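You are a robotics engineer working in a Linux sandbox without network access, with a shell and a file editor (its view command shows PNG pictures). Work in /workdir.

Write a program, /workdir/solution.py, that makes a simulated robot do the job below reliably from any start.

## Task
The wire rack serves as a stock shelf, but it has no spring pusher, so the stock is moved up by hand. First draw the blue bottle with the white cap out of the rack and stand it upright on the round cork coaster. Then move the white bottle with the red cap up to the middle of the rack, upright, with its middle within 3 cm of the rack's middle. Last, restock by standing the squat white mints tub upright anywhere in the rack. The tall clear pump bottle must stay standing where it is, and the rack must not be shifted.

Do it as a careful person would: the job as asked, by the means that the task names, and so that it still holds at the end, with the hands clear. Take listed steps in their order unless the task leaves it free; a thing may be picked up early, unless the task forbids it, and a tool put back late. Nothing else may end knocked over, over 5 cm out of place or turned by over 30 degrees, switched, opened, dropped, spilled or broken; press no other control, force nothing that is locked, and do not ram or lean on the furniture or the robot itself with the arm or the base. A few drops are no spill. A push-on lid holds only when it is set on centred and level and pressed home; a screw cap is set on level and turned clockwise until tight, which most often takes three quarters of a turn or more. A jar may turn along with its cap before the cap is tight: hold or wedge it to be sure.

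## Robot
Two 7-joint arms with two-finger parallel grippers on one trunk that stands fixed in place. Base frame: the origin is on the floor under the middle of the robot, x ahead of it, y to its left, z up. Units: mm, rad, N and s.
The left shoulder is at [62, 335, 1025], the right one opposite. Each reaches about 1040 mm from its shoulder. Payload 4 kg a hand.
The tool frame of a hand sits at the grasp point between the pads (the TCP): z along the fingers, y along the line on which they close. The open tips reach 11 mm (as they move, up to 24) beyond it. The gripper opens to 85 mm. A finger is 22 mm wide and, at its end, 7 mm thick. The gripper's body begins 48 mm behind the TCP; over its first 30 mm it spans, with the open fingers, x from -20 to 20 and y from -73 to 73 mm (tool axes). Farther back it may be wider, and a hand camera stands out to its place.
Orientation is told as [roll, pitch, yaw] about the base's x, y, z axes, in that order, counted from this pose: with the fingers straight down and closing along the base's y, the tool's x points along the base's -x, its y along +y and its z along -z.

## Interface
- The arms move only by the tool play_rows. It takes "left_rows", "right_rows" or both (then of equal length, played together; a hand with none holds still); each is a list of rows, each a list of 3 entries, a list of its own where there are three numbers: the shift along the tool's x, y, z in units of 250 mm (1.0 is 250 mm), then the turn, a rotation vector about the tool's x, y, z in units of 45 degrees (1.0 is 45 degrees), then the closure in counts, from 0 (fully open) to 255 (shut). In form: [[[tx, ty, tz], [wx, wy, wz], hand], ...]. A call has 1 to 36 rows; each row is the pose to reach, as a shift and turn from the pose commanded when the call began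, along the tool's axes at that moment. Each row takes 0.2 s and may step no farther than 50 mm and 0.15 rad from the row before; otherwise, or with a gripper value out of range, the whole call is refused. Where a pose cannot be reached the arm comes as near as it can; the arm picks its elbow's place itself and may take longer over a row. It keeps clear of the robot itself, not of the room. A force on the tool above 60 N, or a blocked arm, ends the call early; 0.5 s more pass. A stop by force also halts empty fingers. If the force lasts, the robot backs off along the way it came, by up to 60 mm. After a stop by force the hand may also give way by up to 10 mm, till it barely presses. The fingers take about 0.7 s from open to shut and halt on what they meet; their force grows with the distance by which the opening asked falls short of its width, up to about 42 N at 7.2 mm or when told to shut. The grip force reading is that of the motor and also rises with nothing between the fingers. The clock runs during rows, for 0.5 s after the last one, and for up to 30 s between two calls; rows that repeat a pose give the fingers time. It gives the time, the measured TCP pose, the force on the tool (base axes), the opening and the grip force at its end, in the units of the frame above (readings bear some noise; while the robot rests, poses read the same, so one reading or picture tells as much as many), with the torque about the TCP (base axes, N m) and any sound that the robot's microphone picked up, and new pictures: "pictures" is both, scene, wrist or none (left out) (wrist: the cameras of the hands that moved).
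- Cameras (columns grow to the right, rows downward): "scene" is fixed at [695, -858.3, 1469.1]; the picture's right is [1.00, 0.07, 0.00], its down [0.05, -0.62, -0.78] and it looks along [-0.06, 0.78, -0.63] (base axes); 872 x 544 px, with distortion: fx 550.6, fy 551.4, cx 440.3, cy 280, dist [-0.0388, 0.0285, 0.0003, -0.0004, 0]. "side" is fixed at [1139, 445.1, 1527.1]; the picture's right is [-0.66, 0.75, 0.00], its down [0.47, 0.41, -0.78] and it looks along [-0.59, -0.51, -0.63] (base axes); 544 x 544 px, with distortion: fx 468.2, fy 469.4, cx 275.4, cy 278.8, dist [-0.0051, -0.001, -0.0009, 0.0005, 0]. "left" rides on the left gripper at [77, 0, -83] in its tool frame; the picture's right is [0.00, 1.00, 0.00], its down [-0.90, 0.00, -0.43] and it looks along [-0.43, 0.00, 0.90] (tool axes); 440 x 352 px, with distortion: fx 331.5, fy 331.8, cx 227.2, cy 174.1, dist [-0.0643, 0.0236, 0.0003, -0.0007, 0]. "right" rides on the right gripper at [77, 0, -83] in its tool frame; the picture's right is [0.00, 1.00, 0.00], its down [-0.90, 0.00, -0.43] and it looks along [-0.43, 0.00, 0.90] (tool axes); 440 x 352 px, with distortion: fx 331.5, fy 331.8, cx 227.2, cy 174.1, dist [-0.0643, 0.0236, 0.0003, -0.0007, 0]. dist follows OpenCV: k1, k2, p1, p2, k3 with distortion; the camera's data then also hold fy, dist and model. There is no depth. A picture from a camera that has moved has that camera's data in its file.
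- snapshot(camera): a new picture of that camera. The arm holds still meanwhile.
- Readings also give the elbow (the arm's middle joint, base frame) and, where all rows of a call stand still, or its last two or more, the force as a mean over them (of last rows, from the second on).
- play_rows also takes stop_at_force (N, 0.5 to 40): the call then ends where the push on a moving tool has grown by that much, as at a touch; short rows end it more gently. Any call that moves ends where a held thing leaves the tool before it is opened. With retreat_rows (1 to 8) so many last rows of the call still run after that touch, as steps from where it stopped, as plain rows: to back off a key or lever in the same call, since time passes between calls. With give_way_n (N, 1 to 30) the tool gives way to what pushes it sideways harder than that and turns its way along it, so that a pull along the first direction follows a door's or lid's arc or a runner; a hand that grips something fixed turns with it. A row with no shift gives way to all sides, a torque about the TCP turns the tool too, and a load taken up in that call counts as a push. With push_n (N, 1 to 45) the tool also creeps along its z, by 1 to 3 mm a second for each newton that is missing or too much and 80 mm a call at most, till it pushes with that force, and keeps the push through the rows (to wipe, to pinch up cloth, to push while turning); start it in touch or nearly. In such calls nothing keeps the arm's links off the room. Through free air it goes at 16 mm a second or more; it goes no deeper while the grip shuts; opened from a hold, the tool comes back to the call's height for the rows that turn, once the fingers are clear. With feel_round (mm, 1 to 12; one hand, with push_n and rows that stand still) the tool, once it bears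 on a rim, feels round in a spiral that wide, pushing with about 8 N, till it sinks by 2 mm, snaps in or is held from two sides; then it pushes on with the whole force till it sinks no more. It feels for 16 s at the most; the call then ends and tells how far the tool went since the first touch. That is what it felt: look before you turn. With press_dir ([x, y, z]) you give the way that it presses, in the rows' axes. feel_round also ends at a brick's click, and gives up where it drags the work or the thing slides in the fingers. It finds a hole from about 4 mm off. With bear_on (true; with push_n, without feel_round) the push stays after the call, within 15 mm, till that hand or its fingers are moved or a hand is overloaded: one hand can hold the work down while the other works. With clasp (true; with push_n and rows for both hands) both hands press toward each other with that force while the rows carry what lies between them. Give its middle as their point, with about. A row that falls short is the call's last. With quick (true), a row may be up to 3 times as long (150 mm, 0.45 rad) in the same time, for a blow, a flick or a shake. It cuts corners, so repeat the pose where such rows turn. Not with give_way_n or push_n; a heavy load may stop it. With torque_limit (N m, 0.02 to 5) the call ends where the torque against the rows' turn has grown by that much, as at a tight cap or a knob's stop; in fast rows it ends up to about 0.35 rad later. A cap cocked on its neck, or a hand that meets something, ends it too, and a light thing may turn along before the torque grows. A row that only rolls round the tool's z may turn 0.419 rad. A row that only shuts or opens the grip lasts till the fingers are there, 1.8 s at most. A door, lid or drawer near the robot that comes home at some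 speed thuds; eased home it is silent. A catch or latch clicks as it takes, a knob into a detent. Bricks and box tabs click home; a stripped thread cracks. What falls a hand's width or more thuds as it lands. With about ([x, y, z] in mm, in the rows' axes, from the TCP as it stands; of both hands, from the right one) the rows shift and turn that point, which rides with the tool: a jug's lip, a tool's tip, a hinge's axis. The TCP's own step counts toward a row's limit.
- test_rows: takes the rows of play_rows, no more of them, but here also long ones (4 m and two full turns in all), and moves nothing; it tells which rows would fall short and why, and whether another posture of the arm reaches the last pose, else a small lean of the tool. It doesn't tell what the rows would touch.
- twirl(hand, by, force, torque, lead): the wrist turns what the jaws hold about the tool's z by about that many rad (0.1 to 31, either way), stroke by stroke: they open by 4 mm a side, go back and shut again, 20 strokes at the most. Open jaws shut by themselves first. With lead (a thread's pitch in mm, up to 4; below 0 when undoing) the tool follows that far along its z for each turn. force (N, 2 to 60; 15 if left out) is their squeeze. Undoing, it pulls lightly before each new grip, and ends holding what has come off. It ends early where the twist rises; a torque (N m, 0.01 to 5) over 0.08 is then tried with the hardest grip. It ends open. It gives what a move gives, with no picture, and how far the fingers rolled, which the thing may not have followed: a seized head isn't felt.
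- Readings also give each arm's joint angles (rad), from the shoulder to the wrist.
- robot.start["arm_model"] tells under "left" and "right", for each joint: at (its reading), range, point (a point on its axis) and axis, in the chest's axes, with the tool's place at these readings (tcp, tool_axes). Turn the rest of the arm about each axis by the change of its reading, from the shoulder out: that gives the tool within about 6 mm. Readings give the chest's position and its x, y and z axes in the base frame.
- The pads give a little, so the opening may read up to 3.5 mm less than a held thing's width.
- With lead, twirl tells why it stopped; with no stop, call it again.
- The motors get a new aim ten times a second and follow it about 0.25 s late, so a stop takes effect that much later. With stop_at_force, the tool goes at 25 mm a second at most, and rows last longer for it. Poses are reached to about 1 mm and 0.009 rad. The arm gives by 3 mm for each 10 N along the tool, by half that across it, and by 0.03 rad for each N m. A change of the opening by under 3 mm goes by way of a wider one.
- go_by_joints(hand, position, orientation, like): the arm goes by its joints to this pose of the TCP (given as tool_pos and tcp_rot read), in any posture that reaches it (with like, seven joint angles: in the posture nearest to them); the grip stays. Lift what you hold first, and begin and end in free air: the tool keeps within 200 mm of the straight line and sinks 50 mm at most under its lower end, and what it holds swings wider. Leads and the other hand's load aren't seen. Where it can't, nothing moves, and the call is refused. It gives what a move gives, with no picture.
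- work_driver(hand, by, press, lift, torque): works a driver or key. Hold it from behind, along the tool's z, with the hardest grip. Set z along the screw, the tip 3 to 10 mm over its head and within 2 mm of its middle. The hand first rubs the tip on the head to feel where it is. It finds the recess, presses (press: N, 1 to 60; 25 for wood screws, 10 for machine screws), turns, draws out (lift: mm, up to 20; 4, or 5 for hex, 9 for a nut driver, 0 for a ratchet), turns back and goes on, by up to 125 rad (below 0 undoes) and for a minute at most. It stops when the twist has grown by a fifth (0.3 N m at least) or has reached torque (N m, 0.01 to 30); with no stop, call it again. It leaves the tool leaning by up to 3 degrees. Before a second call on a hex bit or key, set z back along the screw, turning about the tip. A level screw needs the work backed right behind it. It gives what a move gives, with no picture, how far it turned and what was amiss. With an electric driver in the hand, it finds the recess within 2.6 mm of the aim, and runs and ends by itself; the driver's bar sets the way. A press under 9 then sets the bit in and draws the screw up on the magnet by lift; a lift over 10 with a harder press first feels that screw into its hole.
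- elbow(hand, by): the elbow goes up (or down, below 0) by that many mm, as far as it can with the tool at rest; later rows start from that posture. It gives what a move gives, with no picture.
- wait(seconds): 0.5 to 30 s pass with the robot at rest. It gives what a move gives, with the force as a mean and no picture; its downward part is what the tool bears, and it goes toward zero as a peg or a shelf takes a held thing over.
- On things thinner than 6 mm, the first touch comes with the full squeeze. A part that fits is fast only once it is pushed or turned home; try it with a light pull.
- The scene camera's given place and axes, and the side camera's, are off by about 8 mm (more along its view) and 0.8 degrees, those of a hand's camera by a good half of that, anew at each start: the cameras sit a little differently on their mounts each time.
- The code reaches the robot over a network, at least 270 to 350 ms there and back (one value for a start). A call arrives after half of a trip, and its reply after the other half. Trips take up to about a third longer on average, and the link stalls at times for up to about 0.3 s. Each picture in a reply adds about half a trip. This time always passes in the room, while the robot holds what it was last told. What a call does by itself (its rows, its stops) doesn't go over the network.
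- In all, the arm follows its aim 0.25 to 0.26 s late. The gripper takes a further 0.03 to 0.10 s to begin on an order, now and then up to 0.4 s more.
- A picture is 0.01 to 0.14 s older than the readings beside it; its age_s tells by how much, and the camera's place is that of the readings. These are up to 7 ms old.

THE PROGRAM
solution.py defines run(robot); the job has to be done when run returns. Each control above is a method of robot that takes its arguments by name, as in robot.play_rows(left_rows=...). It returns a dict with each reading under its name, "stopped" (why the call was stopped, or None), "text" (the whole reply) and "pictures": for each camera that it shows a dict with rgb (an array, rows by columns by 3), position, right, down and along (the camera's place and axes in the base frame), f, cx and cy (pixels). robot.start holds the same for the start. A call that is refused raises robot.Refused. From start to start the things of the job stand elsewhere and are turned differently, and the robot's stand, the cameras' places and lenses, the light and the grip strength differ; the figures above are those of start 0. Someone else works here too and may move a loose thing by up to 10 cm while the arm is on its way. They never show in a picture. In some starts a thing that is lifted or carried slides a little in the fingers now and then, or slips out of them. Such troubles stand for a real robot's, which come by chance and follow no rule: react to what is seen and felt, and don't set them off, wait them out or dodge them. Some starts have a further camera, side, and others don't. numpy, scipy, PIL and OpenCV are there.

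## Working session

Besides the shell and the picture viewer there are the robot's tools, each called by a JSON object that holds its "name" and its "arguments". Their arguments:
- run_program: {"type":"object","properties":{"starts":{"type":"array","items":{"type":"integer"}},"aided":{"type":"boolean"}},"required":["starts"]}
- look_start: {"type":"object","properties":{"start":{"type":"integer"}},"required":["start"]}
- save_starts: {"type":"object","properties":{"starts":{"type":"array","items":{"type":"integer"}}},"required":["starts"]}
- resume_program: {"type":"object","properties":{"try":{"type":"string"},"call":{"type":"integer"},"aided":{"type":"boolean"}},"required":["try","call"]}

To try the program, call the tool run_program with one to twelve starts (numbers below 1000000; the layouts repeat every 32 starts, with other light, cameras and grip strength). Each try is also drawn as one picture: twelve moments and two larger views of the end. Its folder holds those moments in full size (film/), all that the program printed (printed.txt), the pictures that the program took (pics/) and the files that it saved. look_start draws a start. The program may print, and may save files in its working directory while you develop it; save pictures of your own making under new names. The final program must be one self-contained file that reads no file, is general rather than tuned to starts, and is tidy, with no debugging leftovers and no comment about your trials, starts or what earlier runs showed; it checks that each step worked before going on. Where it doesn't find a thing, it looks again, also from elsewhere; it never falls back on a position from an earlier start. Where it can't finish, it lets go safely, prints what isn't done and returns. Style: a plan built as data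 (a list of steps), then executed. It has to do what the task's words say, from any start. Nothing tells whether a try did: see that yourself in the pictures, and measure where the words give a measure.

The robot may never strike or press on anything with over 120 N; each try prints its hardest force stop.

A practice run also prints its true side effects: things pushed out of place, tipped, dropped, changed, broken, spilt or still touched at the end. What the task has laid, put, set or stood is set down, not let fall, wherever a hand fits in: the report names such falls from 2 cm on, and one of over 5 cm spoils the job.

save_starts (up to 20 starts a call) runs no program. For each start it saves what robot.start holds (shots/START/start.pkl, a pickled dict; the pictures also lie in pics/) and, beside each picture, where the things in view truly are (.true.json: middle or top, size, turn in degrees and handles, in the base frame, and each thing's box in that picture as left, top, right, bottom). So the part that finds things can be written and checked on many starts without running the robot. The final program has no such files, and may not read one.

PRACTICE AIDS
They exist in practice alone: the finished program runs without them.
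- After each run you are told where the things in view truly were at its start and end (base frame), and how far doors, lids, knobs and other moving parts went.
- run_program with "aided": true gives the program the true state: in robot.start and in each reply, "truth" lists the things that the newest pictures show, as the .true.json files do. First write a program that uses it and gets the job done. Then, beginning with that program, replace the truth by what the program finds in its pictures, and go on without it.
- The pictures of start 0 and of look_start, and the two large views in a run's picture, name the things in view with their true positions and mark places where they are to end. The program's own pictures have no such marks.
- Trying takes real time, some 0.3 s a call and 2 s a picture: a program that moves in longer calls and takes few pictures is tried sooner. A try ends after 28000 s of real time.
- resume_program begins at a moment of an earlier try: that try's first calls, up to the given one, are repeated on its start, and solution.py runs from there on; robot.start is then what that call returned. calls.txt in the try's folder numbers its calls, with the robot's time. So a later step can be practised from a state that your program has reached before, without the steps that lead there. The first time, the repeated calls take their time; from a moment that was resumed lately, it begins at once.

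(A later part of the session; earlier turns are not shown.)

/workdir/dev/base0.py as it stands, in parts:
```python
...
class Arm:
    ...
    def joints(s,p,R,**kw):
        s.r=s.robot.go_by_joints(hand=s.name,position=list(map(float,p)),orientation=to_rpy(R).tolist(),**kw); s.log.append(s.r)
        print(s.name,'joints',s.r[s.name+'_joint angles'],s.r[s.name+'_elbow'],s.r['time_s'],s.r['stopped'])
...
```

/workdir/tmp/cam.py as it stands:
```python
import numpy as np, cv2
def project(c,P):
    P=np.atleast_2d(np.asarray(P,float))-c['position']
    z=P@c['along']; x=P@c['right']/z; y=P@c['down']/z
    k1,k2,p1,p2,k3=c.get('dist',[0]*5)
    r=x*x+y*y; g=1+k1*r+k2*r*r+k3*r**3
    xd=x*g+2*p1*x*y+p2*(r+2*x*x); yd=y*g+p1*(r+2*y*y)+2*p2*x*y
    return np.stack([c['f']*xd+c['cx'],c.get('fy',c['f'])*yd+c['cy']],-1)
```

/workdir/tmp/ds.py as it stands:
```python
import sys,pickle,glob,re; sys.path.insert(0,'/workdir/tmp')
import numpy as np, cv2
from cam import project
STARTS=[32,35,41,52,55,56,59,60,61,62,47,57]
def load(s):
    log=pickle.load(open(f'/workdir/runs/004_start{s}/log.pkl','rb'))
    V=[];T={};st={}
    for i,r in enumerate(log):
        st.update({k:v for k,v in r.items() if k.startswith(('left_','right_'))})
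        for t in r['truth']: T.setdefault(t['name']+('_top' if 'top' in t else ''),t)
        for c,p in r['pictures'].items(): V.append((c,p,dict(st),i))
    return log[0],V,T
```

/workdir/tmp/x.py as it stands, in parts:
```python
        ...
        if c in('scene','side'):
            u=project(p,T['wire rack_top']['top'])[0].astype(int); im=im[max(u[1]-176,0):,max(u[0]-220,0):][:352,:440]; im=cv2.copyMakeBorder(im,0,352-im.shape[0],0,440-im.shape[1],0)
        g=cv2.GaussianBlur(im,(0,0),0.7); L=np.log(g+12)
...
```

View /workdir/tmp/a.png

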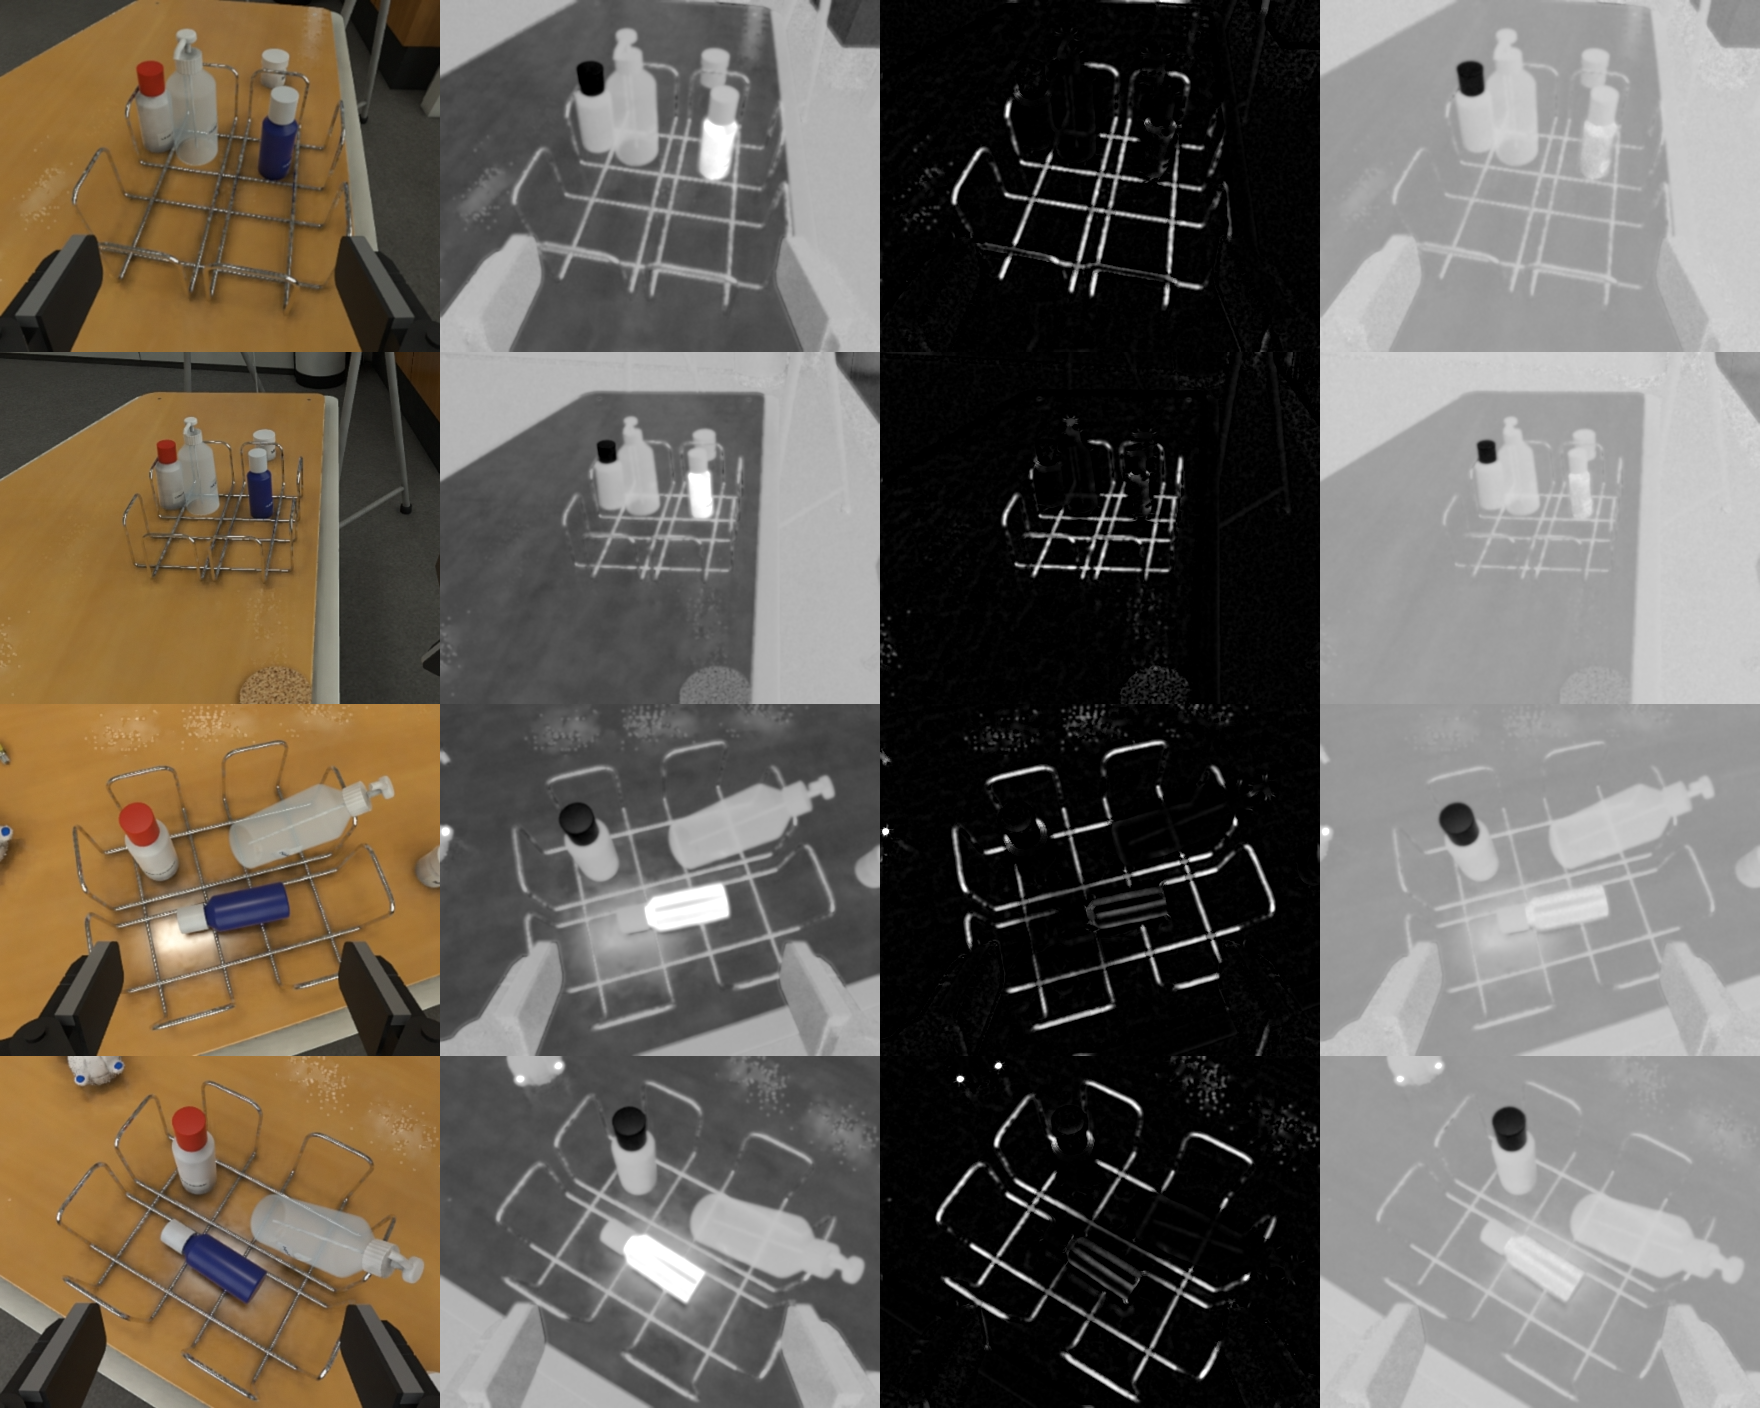

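```bash
cd /workdir; cat > tmp/fitrack.py <<'E'
from ds import *
from scipy.spatial.transform import Rotation as Rot
from scipy.optimize import least_squares
from scipy.ndimage import map_coordinates
np.set_printoptions(linewidth=200,suppress=True,precision=1)
def ridge(p):
    L=np.log(cv2.GaussianBlur(p['rgb'].astype(np.float32),(0,0),0.7)+12); ch=L[...,2]-L[...,0]
    return np.clip(cv2.morphologyEx(ch,cv2.MORPH_TOPHAT,cv2.getStructuringElement(cv2.MORPH_ELLIPSE,(9,9))),0,0.9)
def corr(p,o):
    R=np.stack([p['right'],p['down'],p['along']],1); q=dict(p); q['position']=p['position']+R@o[:3]
    R=R@Rot.from_rotvec(o[3:]/1000).as_matrix(); q['right'],q['down'],q['along']=R.T; return q
# a1 a2 zu b1 b2 zl | end loop: ytop, ztop, yfoot | side loop: xtop, ztop, xfoot
g0=np.array([13,97,7.5,33,113,2.5,165,107,140,150,107,122.])
def segs(g):
    a1,a2,zu,b1,b2,zl,yt,zt,yf,xt,zs,xf=g; S=[]
    for sx in(1,-1):
        for a in(a1,a2): S.append(([sx*a,-130,zu],[sx*a,130,zu],30))
        for b in(b1,b2): S.append(([-112,sx*b,zl],[112,sx*b,zl],26))
        for sy in (1,-1):
            S.append(([sx*30,sy*yt,zt],[sx*80,sy*yt,zt],8)); S.append(([sx*xt,sy*50,zs],[sx*xt,sy*97,zs],8))
            for a in(a1,a2): S.append(([sx*a,sy*(yf+(yt-yf)*.15),zu+(zt-zu)*.15],[sx*a,sy*(yf+(yt-yf)*.8),zu+(zt-zu)*.8],6))
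            for b in(b1,b2): S.append(([sx*(xf+(xt-xf)*.15),sy*b,zl+(zs-zl)*.15],[sx*(xf+(xt-xf)*.8),sy*b,zl+(zs-zl)*.8],6))
    P=np.vstack([np.linspace(a,b,n) for a,b,n in S]); D=np.vstack([np.tile(np.subtract(b,a)/np.linalg.norm(np.subtract(b,a)),(n,1)) for a,b,n in S]); return P,D
data=[]
for s in (47,62,55,35,52,60):
    S,V,T=load(s); c=np.array(T['wire rack_top']['top'])-[0,0,10]
    data.append((c,[(n,p,ridge(p)) for n,p,_,i in V if i>0 and n in('left','right')]))
names=['left','right']
x=np.r_[g0,np.zeros(len(data)*13)]
def world(P,c,yaw): return P@Rot.from_rotvec([0,0,yaw/1000]).as_matrix().T+c
for it,rng in enumerate((9,7,5,4,3,3,3)):
    P,D=segs(x[:12]); M=[]
    for k,(c,V) in enumerate(data):
        o=x[12+13*k:25+13*k]
        for n,p,rg in V:
            j=names.index(n); q=corr(p,o[6*j:6*j+6]); W=world(P,c,o[12]); u=project(q,W); t=project(q,W+D)-u; t/=np.linalg.norm(t,axis=1,keepdims=True); nn=t[:,::-1]*[1,-1]
            ss=np.arange(-rng,rng+.1,.25); U=u[:,None]+ss[:,None]*nn[:,None]
            v=map_coordinates(cv2.GaussianBlur(rg,(0,0),0.8),[U[...,1],U[...,0]],order=1); i=(v*np.exp(-.5*(ss/rng/1.5)**2)).argmax(1); ok=(v.max(1)>0.15)&(i>0)&(i<len(ss)-1)
            M.append((k,j,p,ok,(u+ss[i][:,None]*nn)[ok],nn[ok]))
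    def res(x):
        P,_=segs(x[:12]); r=[]
        for k,j,p,ok,u,nn in M:
            o=x[12+13*k:25+13*k]; r.append(((project(corr(p,o[6*j:6*j+6]),world(P[ok],data[k][0],o[12]))-u)*nn).sum(1))
        return np.concatenate(r+[x[12:]/np.tile([3,3,4,5,5,5]*2+[10],len(data))])
    o=least_squares(res,x,loss='cauchy',f_scale=max(rng/5,0.6),max_nfev=6,diff_step=None); x=o.x; print(x[:12],np.median(np.abs(o.fun)).round(2))
print(x[12:].reshape(-1,13))
pickle.dump(x,open('tmp/rackfit.pkl','wb'))
P,D=segs(x[:12]); ims=[]
for k,vi in ((0,1),(1,4)):
    c,V=data[k]; n,p,_=V[vi]; o=x[12+13*k:25+13*k]; j=names.index(n); im=cv2.resize(p['rgb'],None,fx=2,fy=2,interpolation=cv2.INTER_CUBIC)
    for u in project(corr(p,o[6*j:6*j+6]),world(P,c,o[12])): cv2.circle(im,tuple(np.round(u*2+.5).astype(int)),1,(0,255,0),-1)
    ims.append(im)
cv2.imwrite('tmp/a.png',np.hstack(ims)[...,::-1])
E
time python3 tmp/fitrack.py
```

```text
[ 12.3  98.6   4.7  32.1 117.4   3.5 159.9 109.3 143.2 145.1 113.1 133.3] 0.68
[ 12.1  98.4   6.5  32.  117.8   4.4 160.  109.4 144.9 145.3 106.8 137. ] 0.46
[ 12.1  98.5   6.2  32.  117.8   4.3 160.  109.3 145.5 143.6 107.  138. ] 0.37
[ 12.   98.4   8.2  32.1 118.1   4.7 160.3 110.1 153.9 143.1 109.2 141.9] 0.25
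[ 12.   98.4   7.7  32.1 118.1   4.5 160.1 109.8 156.6 143.1 108.8 142.8] 0.24
[ 12.   98.5   7.6  32.1 118.1   4.4 160.1 109.8 156.8 143.  108.7 143.2] 0.25
[ 12.   98.5   7.6  32.1 118.1   4.4 160.1 109.7 156.9 143.  108.7 143.6] 0.25
[[ -3.2   0.2  -2.3  -8.1  -3.4   1.   -0.8  -1.    0.4  -1.3  -3.6   0.7 -26.4]
 [  0.6   3.1  -1.6  -4.6  -3.2  -0.5   1.4  -1.6  -7.3   4.9  -0.2   1.1 -22.4]
 [ -0.2  -2.    0.2   1.2  -0.1   3.    4.7  -1.   -8.7  -0.2   3.9  -4.2 -22.6]
 [ -3.8   1.6   2.1  -8.4   3.9  -4.1  -1.4  -0.8  -3.3   3.2  -7.2  -2.5 -22.3]
 [  3.8   1.2  -5.8  -1.   -5.8   1.4   1.2   0.1   0.2   3.9  -1.  -11.1 -23.3]
 [ -0.2   1.3  -0.5   0.9  -4.9  -6.    2.2  -0.7   7.3   1.9  -3.9  -7.8 -20.3]]
real	0m32.378s
user	0m37.923s
sys	0m0.576s
```

View /workdir/tmp/a.png

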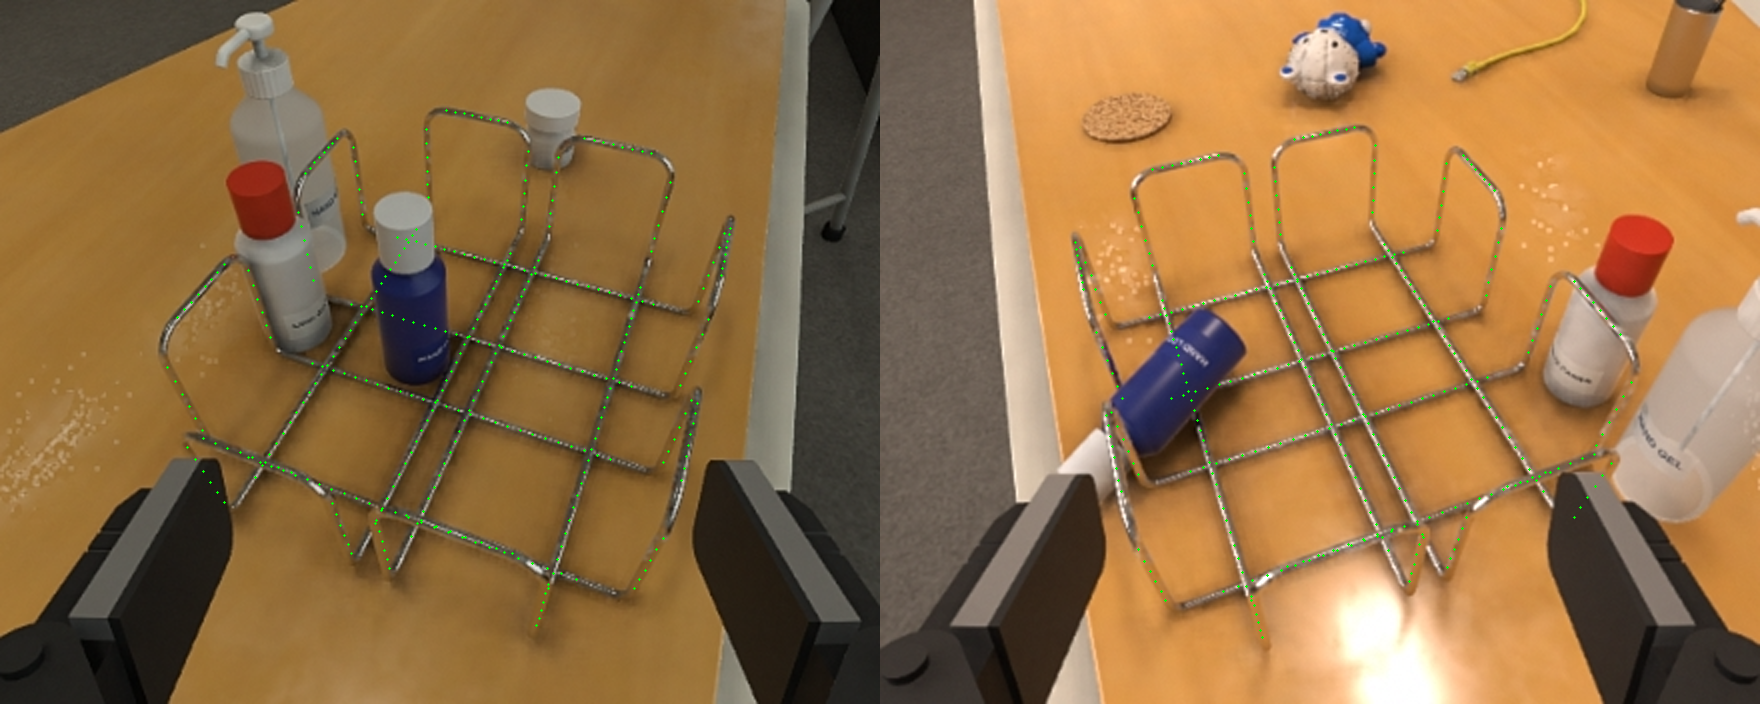

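```bash
cd /workdir; cat > tmp/x.py <<'E'
from ds import *
from scipy.spatial.transform import Rotation as Rot
def corr(p,o):
    R=np.stack([p['right'],p['down'],p['along']],1); q=dict(p); q['position']=p['position']+R@o[:3]
    R=R@Rot.from_rotvec(o[3:]/1000).as_matrix(); q['right'],q['down'],q['along']=R.T; return q
x=pickle.load(open('tmp/rackfit.pkl','rb'))[12:].reshape(-1,13)
def rect(k,s,vi,name,S=3.4):
    _,V,T=load(s); V=[v for v in V if v[3]>0 and v[0] in('left','right')]; n,p,_,_=V[vi]; j=n=='right'; p=corr(p,x[k,6*j:6*j+6])
    c=np.array(T[name]['centre']); a=np.array([0,0,1.]); f=c-a*T[name]['size'][2]/2
    if T[name]['tilt']>50:
        a=np.array(T['hand lotion cap']['centre'] if 'lotion' in name else 0)-c; a/=np.linalg.norm(a); f=c-a*57.5
    e=np.cross(a,p['position']-c); e/=np.linalg.norm(e)
    A,Z=np.meshgrid(np.arange(-50,50,1/S),np.arange(220,-10,-1/S))
    u=project(p,(f+A[...,None]*e+Z[...,None]*a).reshape(-1,3)).reshape(A.shape+(2,)).astype(np.float32)
    im=cv2.remap(p['rgb'],u[...,0],u[...,1],cv2.INTER_CUBIC).copy()
    for z in range(0,221,10): y=int((220-z)*S); cv2.line(im,(0,y),(999 if z%20==0 else 30,y),(0,255,0),1); cv2.putText(im,str(z),(0,y),0,0.4,(255,255,255))
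    for r in range(-40,41,20): cv2.line(im,(int((r+50)*S),0),(int((r+50)*S),999),(0,255,0),1)
    return im
ims=[rect(3,35,5,'hand lotion bottle'),rect(0,47,1,'hand lotion bottle'),rect(0,47,4,'lens cleaner bottle'),rect(5,60,4,'hand gel bottle'),rect(4,52,4,'hand gel bottle')]
cv2.imwrite('tmp/a.png',np.hstack(ims)[...,::-1])
E
python3 tmp/x.py
```

```text
(no output)
```

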